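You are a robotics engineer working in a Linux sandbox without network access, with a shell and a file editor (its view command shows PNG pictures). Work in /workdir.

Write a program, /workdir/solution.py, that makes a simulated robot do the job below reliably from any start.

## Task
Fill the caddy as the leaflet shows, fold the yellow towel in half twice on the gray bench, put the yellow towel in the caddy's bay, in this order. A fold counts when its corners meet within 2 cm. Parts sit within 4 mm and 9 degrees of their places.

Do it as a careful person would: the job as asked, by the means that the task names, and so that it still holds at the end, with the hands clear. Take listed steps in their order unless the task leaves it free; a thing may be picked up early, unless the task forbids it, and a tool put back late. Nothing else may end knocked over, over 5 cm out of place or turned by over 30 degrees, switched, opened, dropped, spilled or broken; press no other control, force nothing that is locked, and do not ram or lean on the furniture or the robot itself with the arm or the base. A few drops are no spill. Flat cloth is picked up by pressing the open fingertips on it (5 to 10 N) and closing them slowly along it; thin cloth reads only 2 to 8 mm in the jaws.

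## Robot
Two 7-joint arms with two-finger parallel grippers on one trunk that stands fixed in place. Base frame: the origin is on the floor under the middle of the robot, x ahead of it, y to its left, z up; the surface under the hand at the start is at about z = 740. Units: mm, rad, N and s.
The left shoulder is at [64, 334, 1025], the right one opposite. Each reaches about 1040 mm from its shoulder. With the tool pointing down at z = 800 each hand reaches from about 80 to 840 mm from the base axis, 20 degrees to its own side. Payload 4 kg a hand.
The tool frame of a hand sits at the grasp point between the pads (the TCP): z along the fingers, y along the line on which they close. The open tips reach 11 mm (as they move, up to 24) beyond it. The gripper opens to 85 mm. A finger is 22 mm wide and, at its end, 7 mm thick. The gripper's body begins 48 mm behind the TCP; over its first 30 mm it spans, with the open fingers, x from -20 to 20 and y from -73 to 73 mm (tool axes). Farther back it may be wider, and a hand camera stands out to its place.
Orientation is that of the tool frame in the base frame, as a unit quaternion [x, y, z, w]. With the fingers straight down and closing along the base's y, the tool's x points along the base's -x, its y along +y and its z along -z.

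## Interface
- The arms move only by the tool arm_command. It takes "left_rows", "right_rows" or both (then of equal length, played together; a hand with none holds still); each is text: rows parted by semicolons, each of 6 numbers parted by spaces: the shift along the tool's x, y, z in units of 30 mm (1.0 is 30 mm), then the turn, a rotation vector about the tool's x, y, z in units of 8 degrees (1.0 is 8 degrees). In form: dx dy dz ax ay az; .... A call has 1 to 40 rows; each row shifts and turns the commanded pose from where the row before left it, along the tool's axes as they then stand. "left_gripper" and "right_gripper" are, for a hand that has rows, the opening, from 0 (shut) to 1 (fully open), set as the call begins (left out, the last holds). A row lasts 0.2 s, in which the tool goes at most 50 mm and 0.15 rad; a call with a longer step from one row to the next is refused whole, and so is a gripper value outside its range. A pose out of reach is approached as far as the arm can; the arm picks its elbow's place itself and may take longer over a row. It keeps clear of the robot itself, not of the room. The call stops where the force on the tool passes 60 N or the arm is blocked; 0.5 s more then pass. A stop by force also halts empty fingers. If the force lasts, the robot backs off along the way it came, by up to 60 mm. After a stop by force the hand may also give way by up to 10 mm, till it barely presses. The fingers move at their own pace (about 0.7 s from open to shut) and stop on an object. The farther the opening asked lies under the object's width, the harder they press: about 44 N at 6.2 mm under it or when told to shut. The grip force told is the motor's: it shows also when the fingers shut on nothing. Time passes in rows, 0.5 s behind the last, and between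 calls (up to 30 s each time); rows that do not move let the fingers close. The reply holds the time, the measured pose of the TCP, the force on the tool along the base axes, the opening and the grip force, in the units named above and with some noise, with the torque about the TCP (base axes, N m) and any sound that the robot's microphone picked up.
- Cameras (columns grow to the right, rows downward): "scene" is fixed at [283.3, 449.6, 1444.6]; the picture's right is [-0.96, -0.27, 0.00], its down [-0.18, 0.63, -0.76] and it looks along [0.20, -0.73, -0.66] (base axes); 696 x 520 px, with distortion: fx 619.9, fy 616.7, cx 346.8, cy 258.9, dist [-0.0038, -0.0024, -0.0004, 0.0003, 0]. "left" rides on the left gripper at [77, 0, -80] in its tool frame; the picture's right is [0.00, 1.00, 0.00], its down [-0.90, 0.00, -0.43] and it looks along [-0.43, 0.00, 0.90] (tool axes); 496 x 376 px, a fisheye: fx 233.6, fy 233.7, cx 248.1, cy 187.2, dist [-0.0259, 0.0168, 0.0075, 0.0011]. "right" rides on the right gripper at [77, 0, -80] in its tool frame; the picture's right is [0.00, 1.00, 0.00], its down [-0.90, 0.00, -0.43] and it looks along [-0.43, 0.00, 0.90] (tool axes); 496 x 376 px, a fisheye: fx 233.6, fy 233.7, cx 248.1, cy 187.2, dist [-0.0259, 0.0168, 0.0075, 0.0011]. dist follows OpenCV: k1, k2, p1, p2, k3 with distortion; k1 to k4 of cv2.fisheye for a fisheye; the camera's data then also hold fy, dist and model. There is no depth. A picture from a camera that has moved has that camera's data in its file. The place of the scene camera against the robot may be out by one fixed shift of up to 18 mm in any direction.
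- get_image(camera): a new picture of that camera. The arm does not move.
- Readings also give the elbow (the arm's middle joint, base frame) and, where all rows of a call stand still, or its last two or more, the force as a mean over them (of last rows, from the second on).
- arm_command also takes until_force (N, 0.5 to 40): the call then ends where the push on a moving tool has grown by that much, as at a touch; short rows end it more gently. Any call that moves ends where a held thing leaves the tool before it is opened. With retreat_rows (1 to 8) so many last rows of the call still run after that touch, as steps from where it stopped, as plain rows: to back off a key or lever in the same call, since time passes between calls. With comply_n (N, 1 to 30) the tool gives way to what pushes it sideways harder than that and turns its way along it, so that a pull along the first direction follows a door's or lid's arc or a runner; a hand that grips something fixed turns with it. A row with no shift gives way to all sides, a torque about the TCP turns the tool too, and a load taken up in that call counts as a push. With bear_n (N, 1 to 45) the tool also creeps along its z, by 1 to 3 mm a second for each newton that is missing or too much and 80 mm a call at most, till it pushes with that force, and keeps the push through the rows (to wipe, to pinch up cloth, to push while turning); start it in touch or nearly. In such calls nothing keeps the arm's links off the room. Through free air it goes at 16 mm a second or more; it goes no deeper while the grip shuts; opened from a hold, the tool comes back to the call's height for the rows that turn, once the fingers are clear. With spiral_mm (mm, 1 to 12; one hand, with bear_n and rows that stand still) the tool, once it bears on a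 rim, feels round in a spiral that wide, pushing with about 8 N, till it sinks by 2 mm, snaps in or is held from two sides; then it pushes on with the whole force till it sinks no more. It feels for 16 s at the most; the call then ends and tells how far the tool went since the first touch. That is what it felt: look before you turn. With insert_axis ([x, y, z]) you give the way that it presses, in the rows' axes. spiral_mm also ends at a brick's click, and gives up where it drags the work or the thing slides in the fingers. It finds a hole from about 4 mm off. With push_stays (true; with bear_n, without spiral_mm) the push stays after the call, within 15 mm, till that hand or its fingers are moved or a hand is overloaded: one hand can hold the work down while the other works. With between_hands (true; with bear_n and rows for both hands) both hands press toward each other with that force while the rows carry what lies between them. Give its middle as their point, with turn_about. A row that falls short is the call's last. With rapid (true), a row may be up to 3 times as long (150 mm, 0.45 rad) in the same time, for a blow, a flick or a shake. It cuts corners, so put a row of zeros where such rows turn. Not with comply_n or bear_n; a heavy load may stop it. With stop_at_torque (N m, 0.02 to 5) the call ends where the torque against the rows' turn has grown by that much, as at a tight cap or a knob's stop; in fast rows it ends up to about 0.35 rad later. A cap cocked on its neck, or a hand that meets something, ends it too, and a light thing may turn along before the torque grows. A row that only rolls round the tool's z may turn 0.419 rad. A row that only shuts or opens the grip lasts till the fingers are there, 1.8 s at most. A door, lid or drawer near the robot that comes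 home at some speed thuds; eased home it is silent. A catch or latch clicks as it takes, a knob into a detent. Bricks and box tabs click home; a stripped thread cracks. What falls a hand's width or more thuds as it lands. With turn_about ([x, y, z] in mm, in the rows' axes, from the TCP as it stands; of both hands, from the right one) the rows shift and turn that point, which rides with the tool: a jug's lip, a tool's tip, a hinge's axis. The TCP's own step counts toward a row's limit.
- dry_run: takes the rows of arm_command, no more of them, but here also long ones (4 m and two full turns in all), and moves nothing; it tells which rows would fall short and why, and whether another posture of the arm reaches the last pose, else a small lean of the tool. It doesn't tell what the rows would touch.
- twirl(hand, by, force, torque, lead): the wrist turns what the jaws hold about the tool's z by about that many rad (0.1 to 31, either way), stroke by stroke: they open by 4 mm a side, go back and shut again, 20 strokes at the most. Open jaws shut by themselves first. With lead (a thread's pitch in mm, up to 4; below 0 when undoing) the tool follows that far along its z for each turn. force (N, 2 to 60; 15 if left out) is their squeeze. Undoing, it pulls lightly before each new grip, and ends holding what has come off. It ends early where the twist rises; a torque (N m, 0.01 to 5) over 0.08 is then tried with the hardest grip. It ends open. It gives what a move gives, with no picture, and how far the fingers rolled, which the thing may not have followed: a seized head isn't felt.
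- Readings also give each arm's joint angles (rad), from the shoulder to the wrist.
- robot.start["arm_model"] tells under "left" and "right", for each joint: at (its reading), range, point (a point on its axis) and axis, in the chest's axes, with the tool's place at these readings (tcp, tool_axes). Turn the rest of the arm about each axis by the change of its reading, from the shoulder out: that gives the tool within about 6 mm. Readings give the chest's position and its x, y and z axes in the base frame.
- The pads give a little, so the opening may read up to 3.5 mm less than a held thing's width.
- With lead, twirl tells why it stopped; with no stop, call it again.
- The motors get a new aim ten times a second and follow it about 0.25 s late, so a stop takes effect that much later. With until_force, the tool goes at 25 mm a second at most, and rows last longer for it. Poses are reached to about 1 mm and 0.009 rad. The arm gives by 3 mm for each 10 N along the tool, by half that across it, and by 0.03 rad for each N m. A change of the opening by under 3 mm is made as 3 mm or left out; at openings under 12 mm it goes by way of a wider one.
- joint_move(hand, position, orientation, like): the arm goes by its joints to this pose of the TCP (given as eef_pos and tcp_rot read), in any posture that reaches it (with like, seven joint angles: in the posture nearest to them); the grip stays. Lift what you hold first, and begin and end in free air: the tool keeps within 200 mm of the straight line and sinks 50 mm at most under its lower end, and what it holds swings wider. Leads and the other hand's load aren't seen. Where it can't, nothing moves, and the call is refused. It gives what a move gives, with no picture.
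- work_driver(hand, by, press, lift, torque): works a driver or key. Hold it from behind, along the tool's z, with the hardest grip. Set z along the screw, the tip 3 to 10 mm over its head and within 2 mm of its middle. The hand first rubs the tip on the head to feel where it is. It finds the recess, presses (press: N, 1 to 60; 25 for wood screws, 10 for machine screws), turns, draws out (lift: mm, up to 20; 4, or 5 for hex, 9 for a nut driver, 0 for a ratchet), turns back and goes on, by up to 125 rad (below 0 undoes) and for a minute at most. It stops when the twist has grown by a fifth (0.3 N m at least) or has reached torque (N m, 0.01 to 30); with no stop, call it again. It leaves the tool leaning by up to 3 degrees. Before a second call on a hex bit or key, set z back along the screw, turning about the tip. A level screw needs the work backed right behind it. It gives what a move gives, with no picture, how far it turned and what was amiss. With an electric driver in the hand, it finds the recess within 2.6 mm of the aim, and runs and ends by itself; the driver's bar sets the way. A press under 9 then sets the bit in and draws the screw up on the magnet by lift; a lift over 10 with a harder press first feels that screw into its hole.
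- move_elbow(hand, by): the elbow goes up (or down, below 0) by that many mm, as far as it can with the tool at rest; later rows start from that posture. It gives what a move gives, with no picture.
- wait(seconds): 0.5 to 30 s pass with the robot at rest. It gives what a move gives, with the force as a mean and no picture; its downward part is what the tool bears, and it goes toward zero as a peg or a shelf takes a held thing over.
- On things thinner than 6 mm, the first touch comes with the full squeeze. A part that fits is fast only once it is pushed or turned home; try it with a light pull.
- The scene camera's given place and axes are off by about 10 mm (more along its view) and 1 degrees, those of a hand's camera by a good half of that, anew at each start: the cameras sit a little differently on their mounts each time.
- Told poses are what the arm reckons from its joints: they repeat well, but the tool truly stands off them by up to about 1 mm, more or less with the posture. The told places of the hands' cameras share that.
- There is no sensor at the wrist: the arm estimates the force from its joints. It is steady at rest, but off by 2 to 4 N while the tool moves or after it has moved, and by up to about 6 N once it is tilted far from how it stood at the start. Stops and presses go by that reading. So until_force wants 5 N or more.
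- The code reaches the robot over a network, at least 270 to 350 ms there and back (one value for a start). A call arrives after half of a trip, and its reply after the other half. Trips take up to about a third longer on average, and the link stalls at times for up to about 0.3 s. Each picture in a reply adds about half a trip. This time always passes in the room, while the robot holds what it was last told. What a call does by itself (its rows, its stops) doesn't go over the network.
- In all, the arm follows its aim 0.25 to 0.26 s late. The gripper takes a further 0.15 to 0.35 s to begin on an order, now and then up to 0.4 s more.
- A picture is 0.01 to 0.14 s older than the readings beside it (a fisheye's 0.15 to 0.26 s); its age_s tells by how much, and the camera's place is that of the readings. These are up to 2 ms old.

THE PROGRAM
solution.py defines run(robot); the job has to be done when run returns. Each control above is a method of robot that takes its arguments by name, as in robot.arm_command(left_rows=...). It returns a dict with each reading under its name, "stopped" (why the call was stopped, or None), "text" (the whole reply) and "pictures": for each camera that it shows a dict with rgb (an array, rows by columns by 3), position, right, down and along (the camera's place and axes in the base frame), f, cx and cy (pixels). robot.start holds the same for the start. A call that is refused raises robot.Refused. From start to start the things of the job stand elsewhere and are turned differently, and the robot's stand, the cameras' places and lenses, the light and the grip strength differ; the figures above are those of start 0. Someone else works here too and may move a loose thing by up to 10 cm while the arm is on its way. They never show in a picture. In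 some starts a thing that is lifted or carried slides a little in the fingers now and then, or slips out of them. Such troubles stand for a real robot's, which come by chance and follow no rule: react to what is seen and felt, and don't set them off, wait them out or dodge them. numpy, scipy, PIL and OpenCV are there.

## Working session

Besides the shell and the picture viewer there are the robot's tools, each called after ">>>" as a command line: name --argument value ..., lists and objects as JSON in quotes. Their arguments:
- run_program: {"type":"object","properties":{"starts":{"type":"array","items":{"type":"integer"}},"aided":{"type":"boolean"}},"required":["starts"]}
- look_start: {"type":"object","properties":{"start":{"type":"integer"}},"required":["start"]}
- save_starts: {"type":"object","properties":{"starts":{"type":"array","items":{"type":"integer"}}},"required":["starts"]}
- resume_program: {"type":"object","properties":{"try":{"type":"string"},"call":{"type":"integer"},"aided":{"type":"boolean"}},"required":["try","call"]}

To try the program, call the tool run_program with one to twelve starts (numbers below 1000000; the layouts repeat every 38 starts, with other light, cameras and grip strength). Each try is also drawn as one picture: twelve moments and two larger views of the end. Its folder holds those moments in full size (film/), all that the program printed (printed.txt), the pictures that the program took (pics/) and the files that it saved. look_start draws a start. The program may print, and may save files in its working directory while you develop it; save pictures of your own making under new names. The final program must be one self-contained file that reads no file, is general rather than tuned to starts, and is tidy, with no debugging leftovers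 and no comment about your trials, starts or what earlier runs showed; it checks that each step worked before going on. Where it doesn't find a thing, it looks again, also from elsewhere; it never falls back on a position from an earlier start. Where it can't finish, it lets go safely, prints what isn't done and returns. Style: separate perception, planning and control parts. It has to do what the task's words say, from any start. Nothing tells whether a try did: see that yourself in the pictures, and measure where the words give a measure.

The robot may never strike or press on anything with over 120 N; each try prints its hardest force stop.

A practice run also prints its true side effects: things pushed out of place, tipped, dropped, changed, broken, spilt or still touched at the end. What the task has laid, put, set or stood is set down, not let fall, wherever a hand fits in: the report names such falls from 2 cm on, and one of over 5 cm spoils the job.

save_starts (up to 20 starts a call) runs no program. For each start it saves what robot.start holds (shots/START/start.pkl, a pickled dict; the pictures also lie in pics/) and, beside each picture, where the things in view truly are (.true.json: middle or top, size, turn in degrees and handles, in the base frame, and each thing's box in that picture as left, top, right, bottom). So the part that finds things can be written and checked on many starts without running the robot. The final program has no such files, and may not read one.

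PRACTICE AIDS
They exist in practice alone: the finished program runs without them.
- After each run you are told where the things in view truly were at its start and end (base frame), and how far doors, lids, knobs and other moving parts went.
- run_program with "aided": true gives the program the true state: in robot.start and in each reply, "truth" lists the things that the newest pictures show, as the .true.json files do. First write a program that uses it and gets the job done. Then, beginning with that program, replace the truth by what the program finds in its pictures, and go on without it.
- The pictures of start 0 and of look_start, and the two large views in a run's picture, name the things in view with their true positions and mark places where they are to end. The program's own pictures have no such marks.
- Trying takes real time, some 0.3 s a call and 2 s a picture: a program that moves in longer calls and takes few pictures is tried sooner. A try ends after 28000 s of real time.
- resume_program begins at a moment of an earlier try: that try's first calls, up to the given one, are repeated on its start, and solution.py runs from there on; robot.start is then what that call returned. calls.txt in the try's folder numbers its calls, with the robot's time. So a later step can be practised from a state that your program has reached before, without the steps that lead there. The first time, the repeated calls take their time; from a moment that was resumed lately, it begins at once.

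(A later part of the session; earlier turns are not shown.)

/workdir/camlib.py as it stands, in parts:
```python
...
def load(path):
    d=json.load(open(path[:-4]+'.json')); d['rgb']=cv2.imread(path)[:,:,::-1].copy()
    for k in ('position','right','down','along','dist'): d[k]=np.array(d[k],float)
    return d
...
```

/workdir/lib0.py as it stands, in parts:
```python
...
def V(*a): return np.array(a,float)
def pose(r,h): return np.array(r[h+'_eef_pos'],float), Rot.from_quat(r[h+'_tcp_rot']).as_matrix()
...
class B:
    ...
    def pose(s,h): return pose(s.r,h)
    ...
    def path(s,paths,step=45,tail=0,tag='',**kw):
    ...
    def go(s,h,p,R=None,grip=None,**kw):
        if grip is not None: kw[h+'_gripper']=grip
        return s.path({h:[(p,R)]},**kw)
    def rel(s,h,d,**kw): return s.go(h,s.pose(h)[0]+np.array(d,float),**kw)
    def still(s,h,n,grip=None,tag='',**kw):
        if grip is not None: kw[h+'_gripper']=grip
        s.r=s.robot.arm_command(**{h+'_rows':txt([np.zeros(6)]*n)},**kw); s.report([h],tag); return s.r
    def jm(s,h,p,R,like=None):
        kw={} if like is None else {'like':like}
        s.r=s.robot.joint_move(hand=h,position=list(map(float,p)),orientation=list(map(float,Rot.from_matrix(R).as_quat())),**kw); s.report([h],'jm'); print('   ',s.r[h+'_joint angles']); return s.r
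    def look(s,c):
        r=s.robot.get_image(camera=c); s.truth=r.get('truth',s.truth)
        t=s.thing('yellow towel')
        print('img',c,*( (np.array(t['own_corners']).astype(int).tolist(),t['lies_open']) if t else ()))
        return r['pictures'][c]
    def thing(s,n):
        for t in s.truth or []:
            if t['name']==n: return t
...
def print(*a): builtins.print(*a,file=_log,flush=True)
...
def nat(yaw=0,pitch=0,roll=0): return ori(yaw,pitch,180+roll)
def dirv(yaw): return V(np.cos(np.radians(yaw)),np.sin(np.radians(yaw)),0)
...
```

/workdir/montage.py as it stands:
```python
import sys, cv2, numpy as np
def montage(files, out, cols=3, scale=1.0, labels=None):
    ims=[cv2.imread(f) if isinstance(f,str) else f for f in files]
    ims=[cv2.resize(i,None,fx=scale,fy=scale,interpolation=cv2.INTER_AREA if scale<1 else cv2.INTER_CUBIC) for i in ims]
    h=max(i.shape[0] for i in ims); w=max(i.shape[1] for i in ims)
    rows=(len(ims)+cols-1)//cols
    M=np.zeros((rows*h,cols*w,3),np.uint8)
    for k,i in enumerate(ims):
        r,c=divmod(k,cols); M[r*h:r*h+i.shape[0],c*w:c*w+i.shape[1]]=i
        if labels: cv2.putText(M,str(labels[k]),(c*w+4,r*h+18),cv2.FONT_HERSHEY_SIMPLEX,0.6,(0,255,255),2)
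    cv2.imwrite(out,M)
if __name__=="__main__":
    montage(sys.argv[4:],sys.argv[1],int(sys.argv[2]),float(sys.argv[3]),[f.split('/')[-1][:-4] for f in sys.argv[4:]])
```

```bash
cd /workdir; cat runs/006_start0/log.txt | cut -c1-130; cat > sheet.py <<'E'
import sys,glob
from montage import *
# sheet.py run cols scale [first last] [filter]
run=sys.argv[1]; f=sorted(glob.glob(f'runs/{run}/pics/*.png'),key=lambda x:int(x.split('/')[-1].split('_')[0]))
a,b=(int(sys.argv[4]),int(sys.argv[5])) if len(sys.argv)>5 else (1,99999)
f=[x for x in f if a<=int(x.split('/')[-1].split('_')[0])<=b and (len(sys.argv)<7 or sys.argv[6] in x)]
montage([cv2.resize(cv2.imread(x),(496,376),interpolation=cv2.INTER_AREA) for x in f],'tmp/m.png',int(sys.argv[2]),float(sys.argv[3]),[x.split('/')[-1][:-4] for x in f])
E
python3 sheet.py 006_start0 4 0.75
```

```text
 l t5.5 real6 p[589.8  35.2 949.5] F[-0.2, -0.1, -0.4] w85.1 g0.1 j7 -0.213 
 l t6.9 real8 p[590.5  64.6 860.7] F[-0.4, 1.6, 0.6] w51.2 g0.0 j7 -0.096 
 l t8.1 real10 p[590.1  65.4 799.6] F[-0.5, 1.4, 0.5] w51.2 g0.0 j7 -0.065 
 l t10.8 real18 p[590.5  64.3 763.8] F[-0.5, -0.5, 2.4] w51.2 g0.2 j7 -0.049 stopped in row 5 (left hand): the force on the tool c
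 l t15.2 real43 p[591.1  65.  767.1] F[1.1, 0.6, 6.0] w3.3 g44.0 j7 -0.058 
 l t17.2 real56 p[ 590.    64.9 1014.9] F[-0.5, 0.3, -0.6] w3.3 g43.8 j7 -0.209 
 l t20.7 real74 p[ 496.5  178.1 1231.1] F[-1.6, 1.4, 2.0] w3.3 g43.7 j7 1.049 
 r t24.0 real87 p[ 451.8 -428.6 1046.2] F[1.0, 0.6, 0.6] w85.1 g0.0 j7 -3.063 
   off by 189.0 mm 1.413 rad ['right hand out of reach, approached as far as the arm can: row 11 (row 11: joint 6, 7 at its end (1
 r t25.0 real91 p[ 450.  -424.7 1044.1] F[0.2, -2.9, 0.4] w85.1 g0.2 j7 -3.058 
   off by 541.7 mm 2.086 rad ['right hand out of reach, approached as far as the arm can: row 1 (row 1: joint 6, 7 at its end (1 i
img right [[509, 153, 1032], [488, 237, 1120], [586, 166, 1160], [526, 116, 1103]] 0.14
 r t26.4 real97 p[ 449.3 -423.1 1043.8] F[1.7, -1.8, 0.9] w85.1 g0.0 j7 -3.056 
   off by 444.5 mm 1.800 rad ['right hand out of reach, approached as far as the arm can: row 1 (row 1: joint 6, 7 at its end (1 i
img right [[509, 153, 1032], [488, 237, 1120], [586, 166, 1160], [526, 116, 1103]] 0.14
 r t27.8 real103 p[ 448.8 -420.8 1042.9] F[-0.7, -1.5, 1.9] w85.1 g0.1 j7 -3.056 
   off by 489.8 mm 1.767 rad ['right hand out of reach, approached as far as the arm can: row 1 (row 1: joint 6, 7 at its end (1 i
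img right [[509, 153, 1032], [488, 237, 1120], [586, 166, 1160], [526, 116, 1103]] 0.14
 r t29.3 real108 p[ 448.2 -419.1 1043.2] F[1.3, -1.4, 1.4] w85.1 g0.2 j7 -3.054 
   off by 568.8 mm 1.756 rad ['right hand out of reach, approached as far as the arm can: row 1 (row 1: joint 6, 7 at its end (1 i
 r t31.4 real117 p[ 447.7 -419.2 1043.2] F[2.6, -1.1, 1.4] w0.0 g35.0 j7 -3.053 
img right [[509, 153, 1032], [488, 237, 1120], [586, 166, 1160], [526, 116, 1103]] 0.14
 l t32.9 real123 p[ 496.1  200.8 1235.3] F[-1.4, 0.6, 1.0] w3.3 g43.7 j7 1.103 
 r t32.9 real123 p[ 447.4 -418.4 1042.9] F[-0.4, -1.1, -0.3] w0.0 g35.3 j7 -3.053 
   off by 234.7 mm 0.162 rad ['right hand out of reach, approached as far as the arm can: row 1 (row 1: joint 6, 7 at its end (1 i
   off by 423.1 mm 1.491 rad ['right hand out of reach, approached as far as the arm can: row 1 (row 1: joint 6, 7 at its end (1 i
 l t36.0 real132 p[ 496.2  201.9 1235.4] F[-1.7, 0.1, 2.3] w85.1 g0.0 j7 1.112 
 l t37.6 real135 p[ 389.6  307.9 1235.1] F[-1.5, 1.3, 2.1] w85.1 g0.0 j7 1.073 
 r t38.6 real136 p[ 446.5 -416.1 1044. ] F[1.4, -1.3, -0.3] w0.0 g34.8 j7 -3.06 
   off by 681.1 mm 1.483 rad ['right hand out of reach, approached as far as the arm can: row 1 (row 1: joint 6, 7 at its end (1 i
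 l t41.0 real139 p[425.9 344.4 947.4] F[-1.5, 2.2, 3.8] w85.1 g0.1 j7 1.937 
img left [[487, 191, 742], [463, 294, 741], [588, 160, 746], [546, 87, 741]] 0.32
 l t43.3 real143 p[380.  299.2 947.5] F[-1.3, 1.8, 3.9] w85.1 g0.0 j7 2.487 
   off by 69.6 mm 0.393 rad ['left hand out of reach, approached as far as the arm can: row 4 (row 4: joint 4 at its end (1 is at 
img left [[487, 191, 742], [463, 294, 741], [588, 160, 746], [546, 87, 741]] 0.32
 l t45.5 real146 p[384.4 355.8 788.7] F[9.8, -13.2, 54.5] w85.1 g0.0 j7 2.522 
   off by 28.6 mm 0.052 rad []
img left [[487, 191, 742], [463, 294, 741], [588, 160, 746], [546, 87, 741]] 0.32
 l t47.1 real149 p[385.2 355.8 785.7] F[-0.9, 0.3, 6.1] w85.1 g0.1 j7 2.494 stopped in row 2 (left hand): the force on the tool pa
 l t49.3 real152 p[386.1 355.3 786.1] F[-2.0, 1.4, 3.5] w0.0 g34.8 j7 2.491 
img left [[487, 191, 742], [463, 294, 741], [588, 160, 746], [546, 87, 741]] 0.32
L 816.050617302628
 l t50.7 real155 p[389.7 361.8 795.4] F[-0.5, 1.1, 2.6] w0.0 g35.1 j7 2.463 
 r t50.7 real155 p[ 445.7 -416.8 1043.3] F[2.0, -1.7, -0.8] w0.0 g34.6 j7 -3.056 
   off by 379.7 mm 0.877 rad ['right hand out of reach, approached as far as the arm can: row 1 (row 1: joint 6, 7 at its end (1 i
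   off by 196.6 mm 0.895 rad ['right hand out of reach, approached as far as the arm can: row 1 (row 1: joint 6, 7 at its end (1 i
img scene [[487, 191, 742], [463, 294, 741], [588, 160, 746], [546, 87, 741]] 0.32
img left [[487, 191, 742], [463, 294, 741], [588, 160, 746], [546, 87, 741]] 0.32
 l t52.6 real160 p[404.4 375.6 809.1] F[-1.6, 1.5, 3.3] w0.0 g35.7 j7 2.398 
 r t52.6 real160 p[ 445.8 -416.6 1042.4] F[0.9, -0.6, 1.6] w0.0 g35.3 j7 -3.051 
   off by 224.4 mm 0.976 rad ['right hand out of reach, approached as far as the arm can: row 1 (row 1: joint 6, 7 at its end (1 i
   off by 337.4 mm 0.774 rad ['right hand out of reach, approached as far as the arm can: row 1 (row 1: joint 6, 7 at its end (1 i
img scene [[487, 191, 742], [463, 294, 741], [588, 160, 746], [546, 87, 741]] 0.32
 l t55.2 real164 p[404.5 375.9 809.1] F[-1.4, 0.9, 3.3] w59.7 g0.0 j7 2.398 
 l t56.6 real165 p[403.8 435.4 908.7] F[-1.5, 1.2, 2.7] w59.7 g0.1 j7 2.253 
 l t59.1 real168 p[457.1 272.2 956.2] F[-0.1, -0.1, 1.0] w85.1 g0.0 j7 1.306 
img left [[487, 191, 742], [463, 294, 741], [588, 160, 746], [546, 87, 741]] 0.32
```

View /workdir/tmp/m.png

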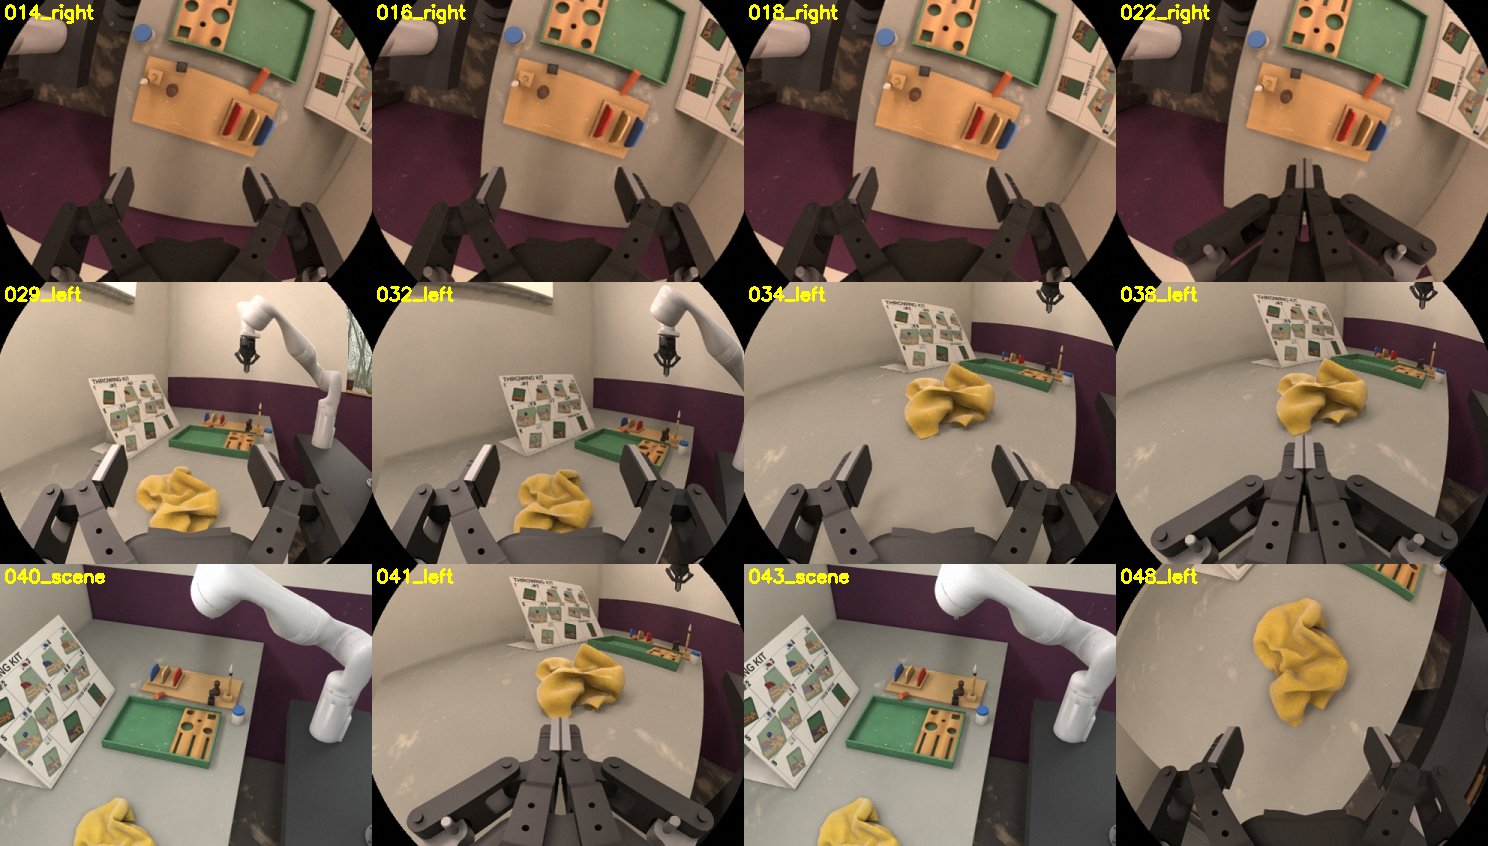

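```bash
cd /workdir; cat > kin.py <<'E'
import numpy as np
from scipy.spatial.transform import Rotation as Rot
def axis_turn(a,t):
    K=np.array([[0,-a[2],a[1]],[a[2],0,-a[0]],[-a[1],a[0],0]])
    return np.eye(3)+np.sin(t)*K+(1-np.cos(t))*K@K
class Chain:
    def __init__(s,m,origin):
        s.at=np.array(m['at']); s.lim=np.array(m['range']); s.pt=np.array(m['point'])+origin
        s.ax=np.array(m['axis']); s.ax/=np.linalg.norm(s.ax,axis=1,keepdims=True)
        s.tcp=np.array(m['tcp'])+origin; s.R0=Rot.from_matrix(np.array(m['tool_axes']).T).as_matrix()
    def fk(s,q):
        R=np.eye(3); t=np.zeros(3); P=[];A=[]
        for i in range(7):
            P.append(R@s.pt[i]+t); A.append(R@s.ax[i])
            Q=axis_turn(s.ax[i],q[i]-s.at[i]); t=t+R@(s.pt[i]-Q@s.pt[i]); R=R@Q
        return R@s.tcp+t,R@s.R0,np.array(P),np.array(A)
    def solve(s,p,R,q,fix3=None,it=40):
        q=np.array(q,float)
        if fix3 is not None: q[2]=fix3
        for _ in range(it):
            p1,R1,P,A=s.fk(q)
            e=np.r_[(p-p1)/300,Rot.from_matrix(R@R1.T).as_rotvec()]
            if np.linalg.norm(e)<1e-3: return q
            J=np.vstack([np.cross(A,p1-P).T/300,A.T])
            if fix3 is not None: J[:,2]=0
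            d=J.T@np.linalg.solve(J@J.T+1e-3*np.eye(6),e)
            q+=d*min(1,0.5/np.abs(d).max())
        return None
    def margin(s,q): return np.minimum(q-s.lim[:,0],s.lim[:,1]-q)
    def ik(s,p,R,fix3=0.0):
        w=p-310*R[:,2]-s.pt[0]; az=np.arctan2(w[1],w[0])*s.ax[0][2]
        q=s.solve(p,R,[az,0.5,0,1.4,0,1.2,0],fix3,80)
        if q is None: return None
        if q[5]<0: q[4]+=np.pi;q[5]*=-1;q[6]+=np.pi
        return (q+np.pi)%(2*np.pi)-np.pi
E
python3 - <<'E'
import pickle,os
os.chdir('/workdir/tmp')
import sys; sys.path.insert(0,'/workdir')
from kin import *
from lib0 import nat,ori,V,dirv,tcp_for_cam
import builtins; print=builtins.print
np.set_printoptions(precision=2,suppress=True)
d=pickle.load(open('/workdir/shots/0/start.pkl','rb'))
K={h:Chain(d['arm_model'][h],np.array(d['chest position'])) for h in ('left','right')}
print(K['left'].fk([0.67, 1.005, 0.344, 1.208, -0.353, 0.986, 1.29])[:2])
for cy in (-20,180):
  C=V(560,cy,0)
  for h,ys in (('left',(-45,-65,-85)),('right',(45,65,85))):
    for y in ys:
        print(cy,h,y,'hold',K[h].ik(C+V(0,0,1370),nat(y,70)),'grab',K[h].ik(C+V(0,0,1000),nat(y,80)),'back',K[h].ik(C+V(0,0,960)-150*dirv(y),nat(y,80)))
E
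```

```text
(array([590.99,  33.62, 763.48]), array([[ 0., -1., -0.],
       [-1., -0., -0.],
       [ 0.,  0., -1.]]))
-20 left -45 hold [ 0.45  0.04  0.    1.44 -0.62  0.55  0.67] grab [ 0.44  0.64  0.    2.3  -2.77  1.21  3.07] back [ 0.15  0.88  0.    2.74 -2.51  1.78 -2.86]
-20 left -65 hold [ 0.22  0.18  0.    1.27 -1.07  1.01  1.19] grab [ 0.19  0.69  0.    2.09 -2.12  1.2   2.84] back [-0.2   0.77  0.    2.31 -1.79  1.38  3.07]
-20 left -85 hold [ 0.12  0.42  0.    0.94 -1.18  1.45  1.3 ] grab [ 0.1   0.8   0.    1.76 -1.63  1.32  2.55] back [-0.22  0.88  0.    1.77 -1.37  1.48  2.66]
-20 right 45 hold [ 0.34 -0.    0.    1.48 -0.77  0.63  0.83] grab [ 0.32  0.63  0.    2.35 -2.66  1.25  3.06] back [-0.07  0.88  0.    2.74 -2.29  1.72 -2.78]
-20 right 65 hold [ 0.12  0.16  0.    1.3  -1.11  1.1   1.24] grab [ 0.09  0.69  0.    2.11 -2.02  1.24  2.83] back [-0.32  0.77  0.    2.27 -1.67  1.39  3.04]
-20 right 85 hold [ 0.04  0.41  0.    0.95 -1.2   1.52  1.33] grab [ 0.01  0.8   0.    1.77 -1.56  1.37  2.56] back [-0.3   0.89  0.    1.74 -1.3   1.52  2.64]
180 left -45 hold [-0.19 -0.03  0.    1.51 -1.11  1.06  1.24] grab [-0.23  0.63  0.    2.37 -2.1   1.32  3.02] back [-0.77  0.78  0.    2.52 -1.61  1.4  -2.99]
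180 left -65 hold [-0.3   0.2   0.    1.25 -1.21  1.48  1.41] grab [-0.33  0.71  0.    2.05 -1.6   1.37  2.75] back [-0.71  0.82  0.    2.01 -1.26  1.49  2.84]
180 left -85 hold [-0.29  0.47  0.    0.86 -1.27  1.84  1.41] grab [-0.32  0.83  0.    1.68 -1.28  1.56  2.53] back [-0.58  0.99  0.    1.47 -1.07  1.74  2.54]
180 right 45 hold [ 0.8   0.27  0.    1.15  0.03  0.5  -0.03] grab [ 0.8   0.72  0.    1.99  3.12  0.97 -3.13] back [0.81 0.77 0.   2.48 3.12 1.5  3.14]
180 right 65 hold [ 0.58  0.34  0.    1.06 -0.81  0.76  0.86] grab [ 0.56  0.76  0.    1.89 -2.45  0.99  2.83] back [ 0.31  0.77  0.    2.28 -2.3   1.33  3.07]
180 right 85 hold [ 0.43  0.56  0.    0.71 -1.05  1.22  1.08] grab [ 0.41  0.86  0.    1.6  -1.86  1.13  2.49] back [ 0.12  0.87  0.    1.8  -1.68  1.32  2.67]
```

```bash
cd /workdir; cat > lib1.py <<'E'
class Short(Exception): pass
class B2(B):
    def __init__(s,robot):
        B.__init__(s,robot); st=robot.start
        s.K={h:Chain(st['arm_model'][h],np.array(st['chest position'])) for h in ('left','right')} if 'arm_model' in st else pickle.load(open('/workdir/tmp/K.pkl','rb'))
    def path(s,paths,**kw):
        r=B.path(s,paths,**kw)
        if 'out of reach' in r['text']:
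            print('SHORT',[l for l in r['text'].split('\n') if 'out of reach' in l],[r[h+'_joint angles'] for h in paths])
            if max(np.linalg.norm(s.pose(h)[0]-paths[h][-1][0]) for h in paths)>15: raise Short()
        return r
    def travel(s,h,p,R):
        q=s.K[h].ik(np.array(p,float),R)
        if q is None or s.K[h].margin(q).min()<0: print('no ik',p,q); raise Short()
        s.jm(h,p,R,like=[float(x) for x in q]); print('    like',np.round(q,2).tolist())
def project(c,P):
    Q=(np.asarray(P,float)-c['position'])@np.array([c['right'],c['down'],c['along']]).T
    r=np.hypot(Q[...,0],Q[...,1])+1e-9; th=np.arctan2(r,Q[...,2]); k=c['dist']; t2=th*th
    d=th*(1+t2*(k[0]+t2*(k[1]+t2*(k[2]+t2*k[3]))))/r
    return np.stack([Q[...,0]*d*c['f']+c['cx'],Q[...,1]*d*c['fy']+c['cy']],-1)
def towel_outline(c,centre,half=330,res=1.0):
    n=int(2*half/res); g=(np.arange(n)-n/2)*res
    X,Y=np.meshgrid(centre[0]+g,centre[1]+g)
    m=project(c,np.stack([X,Y,np.full_like(X,742)],-1)).astype(np.float32)
    im=cv2.remap(cv2.GaussianBlur(c['rgb'],(3,3),0.6),m[...,0],m[...,1],cv2.INTER_LINEAR).astype(float)+1
    r,gg,b=im[...,0],im[...,1],im[...,2]
    mask=((b/gg<0.58)&(gg/r>0.66)&(gg/r<1.05)&(r>45)).astype(np.uint8)
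    mask=cv2.morphologyEx(mask,cv2.MORPH_OPEN,np.ones((3,3),np.uint8))
    cs,_=cv2.findContours(mask,cv2.RETR_EXTERNAL,cv2.CHAIN_APPROX_NONE)
    cnt=max(cs,key=cv2.contourArea)[:,0].astype(float)
    return (cnt-n/2)*res+np.array(centre[:2])
def arms_of(out,i,L=28):
    n=len(out); res=[]
    for sg in (1,-1):
        j=i
        while np.linalg.norm(out[j%n]-out[i])<L and abs(j-i)<n/2: j+=sg
        res.append((out[j%n]-out[i])/np.linalg.norm(out[j%n]-out[i]))
    return res
def bisector(out,i):
    a,b=arms_of(out,i); d=a+b
    return d/np.linalg.norm(d),np.degrees(np.arccos(np.clip(a@b,-1,1)))
def ang(v): return np.degrees(np.arctan2(v[1],v[0]))
def wrap(a): return (a+180)%360-180
def pinch2(b,h,xy,yaw,opening=0.5,force=8,z0=785,pitch=0):
    R=nat(yaw,pitch)
    b.go(h,[xy[0],xy[1],850],R,grip=opening)
    b.go(h,[xy[0],xy[1],z0],R)
    b.go(h,[xy[0],xy[1],750],R,until_force=6,step=10)
    b.still(h,4,grip=0,bear_n=force)
def near_yaw(yaw,ref): return yaw if abs(wrap(yaw-ref))<=90 else wrap(yaw+180)
def look_down(b,h,xy,yaw,z=1060,pitch=0,grip=1.0,joint=False):
    R=nat(yaw,pitch); p=V(xy[0],xy[1],z)-(27+pitch*4)*dirv(yaw)
    if joint: b.travel(h,p,R)
    else: b.go(h,p,R,grip=grip,tail=1)
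    return b.look(h)
E
cat lib0.py kin.py lib1.py > solution.py; cat >> solution.py <<'E'
def run(robot):
    b=B2(robot)
    pickle.dump({h:b.K[h].__dict__ for h in b.K},open('K.pkl','wb'))
    t=b.thing('yellow towel'); c=np.array(t['centre'])
    bench=b.thing('gray bench')['top']; cad=b.thing('green caddy')['centre']
    X=bench[0]-200; Y0=cad[1]+106+70
    out=towel_outline(look_down(b,'left',c,0,joint=True),c)
    # sharpest protruding vertex
    hull=cv2.convexHull(out.astype(np.float32),returnPoints=False)[:,0]
    i=min(hull,key=lambda i:bisector(out,i)[1])
    b.travel('right',[420,-250,1100],nat(30))
    for it in range(4):
        d,a=bisector(out,i); print('vertex',out[i],a)
        pinch2(b,'left',out[i]+20*d,near_yaw(ang(d),0),0.5)
        b.rel('left',[0,0,300])
        b.go('left',[X,Y0,1185],nat(90,20) if 0 else nat(0,15),tail=1)
        b.path({'left':[([X,Y0+330,850],nat(0,0)),([X,Y0+480,830],None)]},step=35,tail=1)
        G=b.pose('left')[0]
        out=towel_outline(look_down(b,'right',[X,Y0+120],80,z=1000,pitch=15),[X,Y0+250])
        i=np.argmax(np.linalg.norm(out-G[:2],axis=1)); L=np.linalg.norm(V(*out[i],765)-G); print('tip',out[i],'L',L)
        if L>345: break
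        b.go('right',[420,-250,1100],nat(30))
        b.rel('left',[0,40,-50]); b.still('left',3,grip=0.6); b.rel('left',[0,0,120])
        out=towel_outline(look_down(b,'left',[X,G[1]-130],0),[X,Y0+250])
        i=np.argmax(np.linalg.norm(out-G[:2],axis=1))
    d,a=bisector(out,i); print('vertex',out[i],a)
    g=out[i]+20*d
    pinch2(b,'right',g,near_yaw(ang(d),70),0.5)
    L=np.linalg.norm(b.pose('left')[0]-b.pose('right')[0]); print('L',L)
    Yc=Y0+190
    def both(x,z,L,yl=-60,yr=70,pitch=15): return {'left':(V(x,Yc+L/2,z),nat(yl,pitch)),'right':(V(x,Yc-L/2,z),nat(yr,pitch))}
    def run2(ws,**kw): b.path({h:[w[h] for w in ws] for h in ('left','right')},**kw)
    run2([both(X,900,L-25),both(X+120,1040,L-20),both(X+120,1040,L)],tail=2); b.look('scene'); b.look('right')
    run2([both(X+120,985,L),both(X-60,810,L),both(X-170,785,L)],step=30,tail=2); b.look('scene')
    b.still('right',3,grip=0.6)
    b.rel('right',[0,-30,120])
    out=towel_outline(look_down(b,'right',[X-60,Yc-40],50,z=1000,pitch=15),[X,Yc])
E
cat > lg.sh <<'E'
#!/bin/bash
# brief log
grep -v '^ [lr] t\|^    \|^jm' runs/$1/log.txt | cut -c1-${2:-150}
E
chmod +x lg.sh
```

```text
(no output)
```

>>> run_program --starts '[0,7,11]' --aided true

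```text
start 0: the program ran to its end; ended at 103 s after 40 calls; force stops 0; side effects: tk towel is still touched; picture: runs/007_start0/film.png
truly, at the start (base frame, mm): green caddy middle [531.0, -200.0, 755.0], turned -89.0 degrees; bamboo rib middle [602.0, -442.0, 776.0], turned -92.0 degrees; blue rib middle [645.0, -443.0, 776.0], turned -92.0 degrees; red rib middle [559.0, -440.0, 776.0], turned -92.0 degrees; slip jar middle [326.0, -307.0, 765.0], turned -103.0 degrees; texture roller middle [591.0, -332.0, 765.0], turned 53.0 degrees; round stamp middle [414.0, -411.0, 775.0], turned -64.0 degrees; square stamp middle [420.0, -358.0, 775.0], turned -173.0 degrees; slip brush middle [371.0, -392.0, 819.0], turned -92.0 degrees; yellow towel middle [590.0, 35.0, 759.0], its own corners [[549.0, 31.0, 741.0], [504.0, 102.0, 760.0], [660.0, 35.0, 741.0], [636.0, -60.0, 741.0]], 27% lying open; gray bench top [685.0, -120.0, 740.0], turned -90.0 degrees; caddy's bay top [586.0, -199.0, 746.0], turned -89.0 degrees; drying board middle [504.0, -437.0, 754.0], turned -92.0 degrees
truly, at the end (base frame, mm): green caddy middle [531.0, -200.0, 755.0], turned -89.0 degrees; bamboo rib middle [602.0, -442.0, 776.0], turned -92.0 degrees; blue rib middle [645.0, -443.0, 776.0], turned -92.0 degrees; red rib middle [559.0, -440.0, 776.0], turned -92.0 degrees; slip jar middle [326.0, -307.0, 765.0], turned -103.0 degrees; texture roller middle [591.0, -332.0, 765.0], turned 53.0 degrees; round stamp middle [414.0, -411.0, 775.0], turned -64.0 degrees; square stamp middle [420.0, -358.0, 775.0], turned -173.0 degrees; slip brush middle [371.0, -392.0, 819.0], turned -92.0 degrees; yellow towel middle [381.0, 190.0, 747.0], its own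 corners [[515.0, 171.0, 741.0], [336.0, -1.0, 741.0], [521.0, 220.0, 741.0], [316.0, 322.0, 755.0]], 48% lying open; gray bench top [685.0, -120.0, 740.0], turned -90.0 degrees; caddy's bay top [586.0, -199.0, 746.0], turned -89.0 degrees

start 7: the program crashed; ended at 31 s after 8 calls; force stops 0; side effects: tk towel is still touched; picture: runs/007_start7/film.png
truly, at the start (base frame, mm): green caddy middle [610.0, -217.0, 755.0], turned -84.0 degrees; bamboo rib middle [623.0, -454.0, 776.0], turned -87.0 degrees; blue rib middle [666.0, -452.0, 776.0], turned -87.0 degrees; red rib middle [580.0, -456.0, 776.0], turned -87.0 degrees; slip jar middle [785.0, -543.0, 765.0], turned -40.0 degrees; texture roller middle [496.0, -630.0, 773.0], turned 53.0 degrees; round stamp middle [565.0, -584.0, 766.0], turned 108.0 degrees; square stamp middle [616.0, -376.0, 775.0], turned -11.0 degrees; slip brush middle [388.0, -425.0, 819.0], turned -87.0 degrees; yellow towel middle [596.0, 51.0, 758.0], its own corners [[558.0, 61.0, 743.0], [508.0, 123.0, 764.0], [673.0, 19.0, 741.0], [651.0, -46.0, 748.0]], 24% lying open; gray bench top [735.0, -170.0, 740.0], turned -90.0 degrees; caddy's bay top [664.0, -211.0, 746.0], turned -84.0 degrees; drying board middle [525.0, -459.0, 754.0], turned -87.0 degrees
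truly, at the end (base frame, mm): green caddy middle [610.0, -217.0, 755.0], turned -84.0 degrees; bamboo rib middle [623.0, -454.0, 776.0], turned -87.0 degrees; blue rib middle [666.0, -452.0, 776.0], turned -87.0 degrees; red rib middle [580.0, -456.0, 776.0], turned -87.0 degrees; slip jar middle [785.0, -543.0, 765.0], turned -40.0 degrees; texture roller middle [496.0, -630.0, 773.0], turned 53.0 degrees; round stamp middle [565.0, -584.0, 766.0], turned 108.0 degrees; square stamp middle [616.0, -376.0, 775.0], turned -11.0 degrees; slip brush middle [388.0, -425.0, 819.0], turned -87.0 degrees; yellow towel middle [613.0, 28.0, 865.0], its own corners [[537.0, -11.0, 762.0], [584.0, 106.0, 743.0], [598.0, -21.0, 882.0], [642.0, -30.0, 976.0]], 18% lying open; gray bench top [735.0, -170.0, 740.0], turned -90.0 degrees; caddy's bay top [664.0, -211.0, 746.0], turned -84.0 degrees; throwing kit leaflet middle [927.0, -164.0, 873.0], turned -96.0 degrees; drying board middle [525.0, -459.0, 754.0], turned -87.0 degrees
Traceback (most recent call last):
  File "solution.py", line 184, in run
    b.rel('left',[0,0,300])
    ~~~~~^^^^^^^^^^^^^^^^^^
  File "solution.py", line 47, in rel
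    def rel(s,h,d,**kw): return s.go(h,s.pose(h)[0]+np.array(d,float),**kw)
                                ~~~~^^^^^^^^^^^^^^^^^^^^^^^^^^^^^^^^^^^^^^^
  File "solution.py", line 46, in go
    return s.path({h:[(p,R)]},**kw)
           ~~~~~~^^^^^^^^^^^^^^^^^^
  File "solution.py", line 124, in path
    if max(np.linalg.norm(s.pose(h)[0]-paths[h][-1][0]) for h in paths)>15: raise Short()
                                                                            ^^^^^^^^^^^^^
<run_path>.Short

start 11: the program ran to its end; ended at 179 s after 76 calls; force stops 0; side effects: none; picture: runs/007_start11/film.png
truly, at the start (base frame, mm): green caddy middle [601.0, -213.0, 755.0], turned -93.0 degrees; bamboo rib middle [643.0, -480.0, 776.0], turned -90.0 degrees; blue rib middle [686.0, -480.0, 776.0], turned -90.0 degrees; red rib middle [600.0, -480.0, 776.0], turned -90.0 degrees; slip jar middle [349.0, -350.0, 765.0], turned -151.0 degrees; texture roller middle [519.0, -612.0, 773.0], turned -160.0 degrees; round stamp middle [597.0, -619.0, 766.0], turned -36.0 degrees; square stamp middle [494.0, -481.0, 775.0], turned 172.0 degrees; slip brush middle [410.0, -440.0, 819.0], turned -90.0 degrees; yellow towel middle [555.0, 72.0, 759.0], its own corners [[497.0, 51.0, 741.0], [473.0, 141.0, 761.0], [602.0, 75.0, 741.0], [609.0, -24.0, 741.0]], 26% lying open; gray bench top [735.0, -170.0, 740.0], turned -90.0 degrees; caddy's bay top [656.0, -215.0, 746.0], turned -93.0 degrees; drying board middle [545.0, -480.0, 754.0], turned -90.0 degrees
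truly, at the end (base frame, mm): green caddy middle [601.0, -213.0, 755.0], turned -93.0 degrees; bamboo rib middle [643.0, -480.0, 776.0], turned -90.0 degrees; blue rib middle [686.0, -480.0, 776.0], turned -90.0 degrees; red rib middle [600.0, -480.0, 776.0], turned -90.0 degrees; slip jar middle [349.0, -350.0, 765.0], turned -151.0 degrees; texture roller middle [519.0, -612.0, 773.0], turned -160.0 degrees; round stamp middle [597.0, -619.0, 766.0], turned -36.0 degrees; square stamp middle [494.0, -481.0, 775.0], turned 172.0 degrees; slip brush middle [410.0, -440.0, 819.0], turned -90.0 degrees; yellow towel middle [500.0, 16.0, 753.0], its own corners [[633.0, -29.0, 741.0], [507.0, 130.0, 742.0], [573.0, -45.0, 745.0], [372.0, -22.0, 753.0]], 30% lying open; gray bench top [735.0, -170.0, 740.0], turned -90.0 degrees; caddy's bay top [656.0, -215.0, 746.0], turned -93.0 degrees; kiln furniture board middle [700.0, 345.0, 533.0], turned -90.0 degrees
```

```bash
cd /workdir; head -12 runs/007_start0/log.txt | cut -c1-130; for s in 0 7 11; do ./lg.sh 007_start$s; tail -1 runs/007_start$s/log.txt; done; python3 sheet.py 007_start0 4 0.75
```

```text
jm l t9.2 real12 p[ 562.5   34.9 1059.8] F[-1.3, 1.1, -0.6] w85.1 g0.1 j7 -0.524 
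    [0.531, 0.696, 0.007, 0.808, -0.007, 1.641, -0.524]
    like [0.53, 0.7, 0.0, 0.81, -0.0, 1.64, -0.53]
img left [[549, 31, 741], [504, 102, 760], [660, 35, 741], [636, -60, 741]] 0.27
jm r t18.4 real25 p[ 419.9 -249.4 1099.7] F[1.9, -1.2, -0.4] w85.1 g0.2 j7 0.302 
    [0.188, 0.134, -0.031, 1.541, 0.003, 1.466, 0.302]
    like [0.22, 0.13, 0.0, 1.54, -0.0, 1.47, 0.31]
vertex [514.  95.] 77.95832583331536
 l t20.7 real28 p[532.3  85.7 849.7] F[-0.2, 0.6, 1.0] w42.2 g0.0 j7 -0.044 
 l t21.9 real30 p[531.4  84.9 784.9] F[-0.2, 0.2, 1.4] w42.2 g0.0 j7 -0.056 
 l t23.9 real37 p[532.2  84.6 766.3] F[-0.3, -0.7, 2.8] w42.2 g0.4 j7 -0.056 stopped in row 4 (left hand): the force on the tool c
 l t30.3 real61 p[532.6  84.6 766.7] F[-0.3, 0.4, 7.6] w4.3 g6.4 j7 -0.052 
img left [[549, 31, 741], [504, 102, 760], [660, 35, 741], [636, -60, 741]] 0.27
vertex [514.  95.] 77.95832583331536
   off by 4.3 mm 0.008 rad []
img right [[444, 385, 741], [453, 453, 818], [412, 330, 741], [551, 171, 752]] 0.4
tip [562. 170.] L 304.38117550203395
img left [[437, 398, 741], [459, 515, 749], [408, 343, 741], [557, 193, 752]] 0.46
vertex [567. 191.] 115.93545256866773
   off by 4.2 mm 0.006 rad []
   off by 3.8 mm 0.009 rad []
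img right [[509, 222, 741], [412, 108, 741], [531, 246, 748], [494, 445, 793]] 0.43
tip [417. 110.] L 357.01401933257466
vertex [417. 110.] 90.0
L 334.80896045356974
   off by 5.1 mm 0.007 rad []
img scene [[609, 166, 805], [600, -1, 985], [622, 216, 797], [603, 315, 1010]] 0.18
img right [[611, 166, 805], [599, 0, 985], [623, 216, 798], [603, 315, 1010]] 0.18
img scene [[516, 170, 741], [330, -1, 741], [521, 219, 741], [316, 322, 755]] 0.48
img right [[515, 171, 741], [336, -1, 741], [521, 220, 741], [316, 322, 755]] 0.48
img right [[515, 171, 741], [336, -1, 741], [521, 220, 741], [316, 322, 755]] 0.48
img left [[558, 61, 743], [508, 123, 764], [673, 19, 741], [651, -46, 748]] 0.24
vertex [643. -33.] 72.6502400291207
   off by 47.5 mm 0.006 rad ['left hand out of reach, approached as far as the arm can: row 7 (row 7: joint 4 at its end (1 is at the shoulder); short
SHORT ['left hand out of reach, approached as far as the arm can: row 7 (row 7: joint 4 at its end (1 is at the shoulder); short by 42.0 mm and 0.0 ra
SHORT ['left hand out of reach, approached as far as the arm can: row 7 (row 7: joint 4 at its end (1 is at the shoulder); short by 42.0 mm and 0.0 rad)'] [[0.536, 1.122, -0.161, 0.056, 0.155, 1.962, 0.578]]
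img left [[497, 51, 741], [473, 141, 761], [602, 75, 741], [609, -24, 741]] 0.26
vertex [521. 145.] 94.49715161466777
   off by 4.7 mm 0.000 rad []
img right [[529, 346, 766], [515, 456, 791], [629, 243, 741], [459, 169, 741]] 0.42
tip [411. 183.] L 294.1519675269911
img left [[534, 378, 767], [508, 517, 746], [631, 267, 741], [456, 196, 741]] 0.45
vertex [408. 217.] 110.32313682966294
   off by 3.8 mm 0.012 rad []
img right [[611, 194, 747], [560, 133, 743], [526, 277, 746], [535, 428, 773]] 0.38
tip [560. 138.] L 314.6622316071632
img left [[608, 220, 744], [558, 154, 744], [528, 305, 745], [528, 453, 742]] 0.41
vertex [556. 162.] 97.08328599975258
   off by 3.5 mm 0.002 rad []
   off by 3.4 mm 0.007 rad []
img right [[605, 212, 746], [556, 146, 741], [525, 298, 745], [531, 447, 743]] 0.4
tip [556. 150.] L 298.3098556870021
img left [[605, 212, 746], [556, 146, 741], [525, 298, 744], [527, 443, 743]] 0.41
vertex [554. 156.] 85.53508229445644
   off by 4.5 mm 0.002 rad []
img right [[614, 335, 744], [555, 454, 826], [511, 221, 770], [434, 137, 741]] 0.4
tip [437. 123.] L 342.79097129300237
img left [[629, 356, 742], [536, 520, 761], [511, 253, 769], [424, 176, 741]] 0.42
vertex [427. 168.] 88.06941255883301
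L 327.24176078245256
   off by 7.3 mm 0.005 rad []
img scene [[728, -14, 755], [560, 134, 741], [684, -34, 794], [659, -19, 990]] 0.18
img right [[729, -20, 756], [560, 134, 741], [681, -37, 794], [659, -19, 990]] 0.18
img scene [[632, -28, 741], [507, 130, 742], [573, -45, 748], [373, -20, 754]] 0.3
img right [[633, -29, 741], [507, 130, 742], [573, -45, 745], [372, -22, 753]] 0.3
img right [[633, -29, 741], [507, 130, 742], [573, -45, 745], [372, -22, 753]] 0.3
```

View /workdir/tmp/m.png

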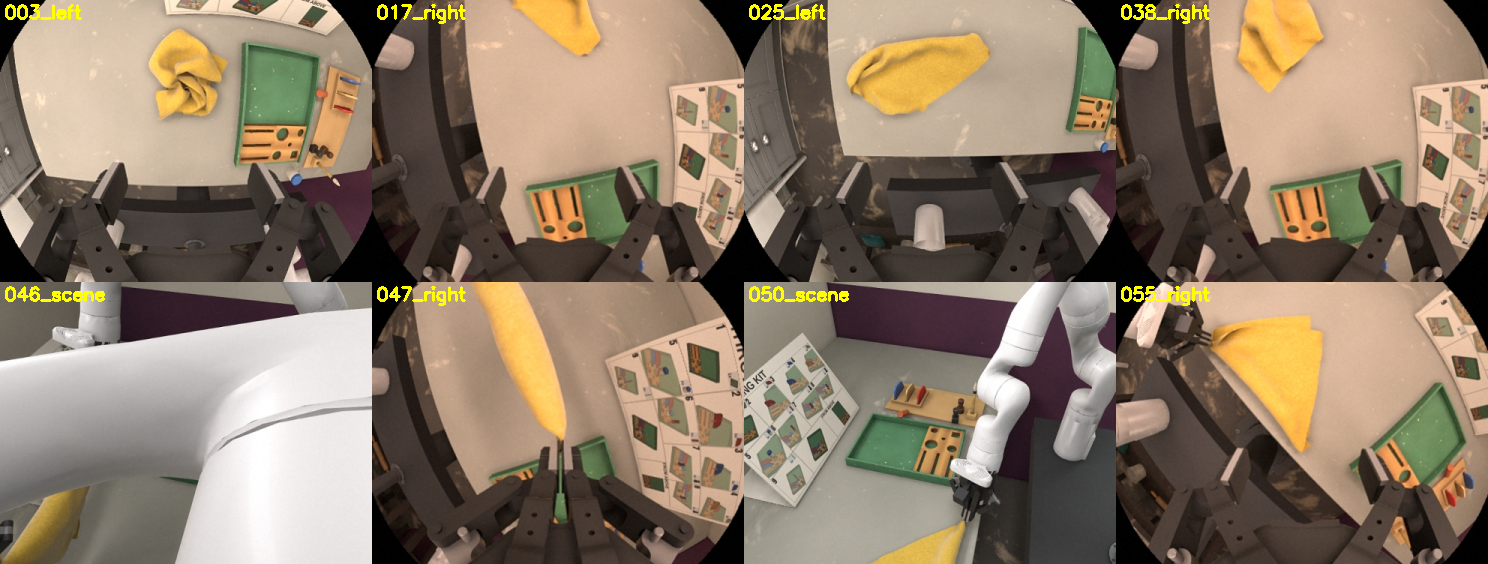

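```bash
cd /workdir; grep -B1 -A1 'stopped in' runs/007_start11/log.txt | cut -c1-75 | grep -v '^--' | awk 'NR%3!=1'; python3 sheet.py 007_start11 5 0.6 1 200 t.png
```

```text
 l t24.2 real35 p[512.9 126.9 765.5] F[0.4, -0.6, 1.1] w42.5 g0.6 j7 -1.356
 l t27.4 real49 p[514.  125.9 767.3] F[0.6, 0.7, 8.1] w8.2 g27.9 j7 -1.356 
 l t55.1 real134 p[424.8 228.1 763.9] F[1.6, 0.1, 0.1] w42.5 g0.4 j7 -0.791
 l t61.5 real162 p[425.1 228.8 765.9] F[-1.2, 3.1, 8.0] w6.5 g3.6 j7 -0.791
 l t90.1 real254 p[552.5 181.7 763.8] F[-0.4, -2.0, 2.2] w43.2 g0.3 j7 0.79
 l t93.1 real264 p[553.8 181.  765.5] F[-1.3, 0.2, 8.0] w0.0 g27.1 j7 0.791
 l t122.4 real315 p[551.3 176.6 763.7] F[0.6, -1.0, 1.9] w42.8 g0.1 j7 0.73
 l t125.4 real325 p[553.2 175.7 765.6] F[1.4, 0.7, 7.1] w2.4 g33.9 j7 0.742
 r t156.5 real437 p[437.  186.3 764.4] F[0.7, 2.1, 1.2] w42.5 g0.2 j7 0.035
 r t162.9 real470 p[437.5 187.5 766.2] F[1.3, 1.7, 8.7] w4.4 g3.8 j7 0.03 
```

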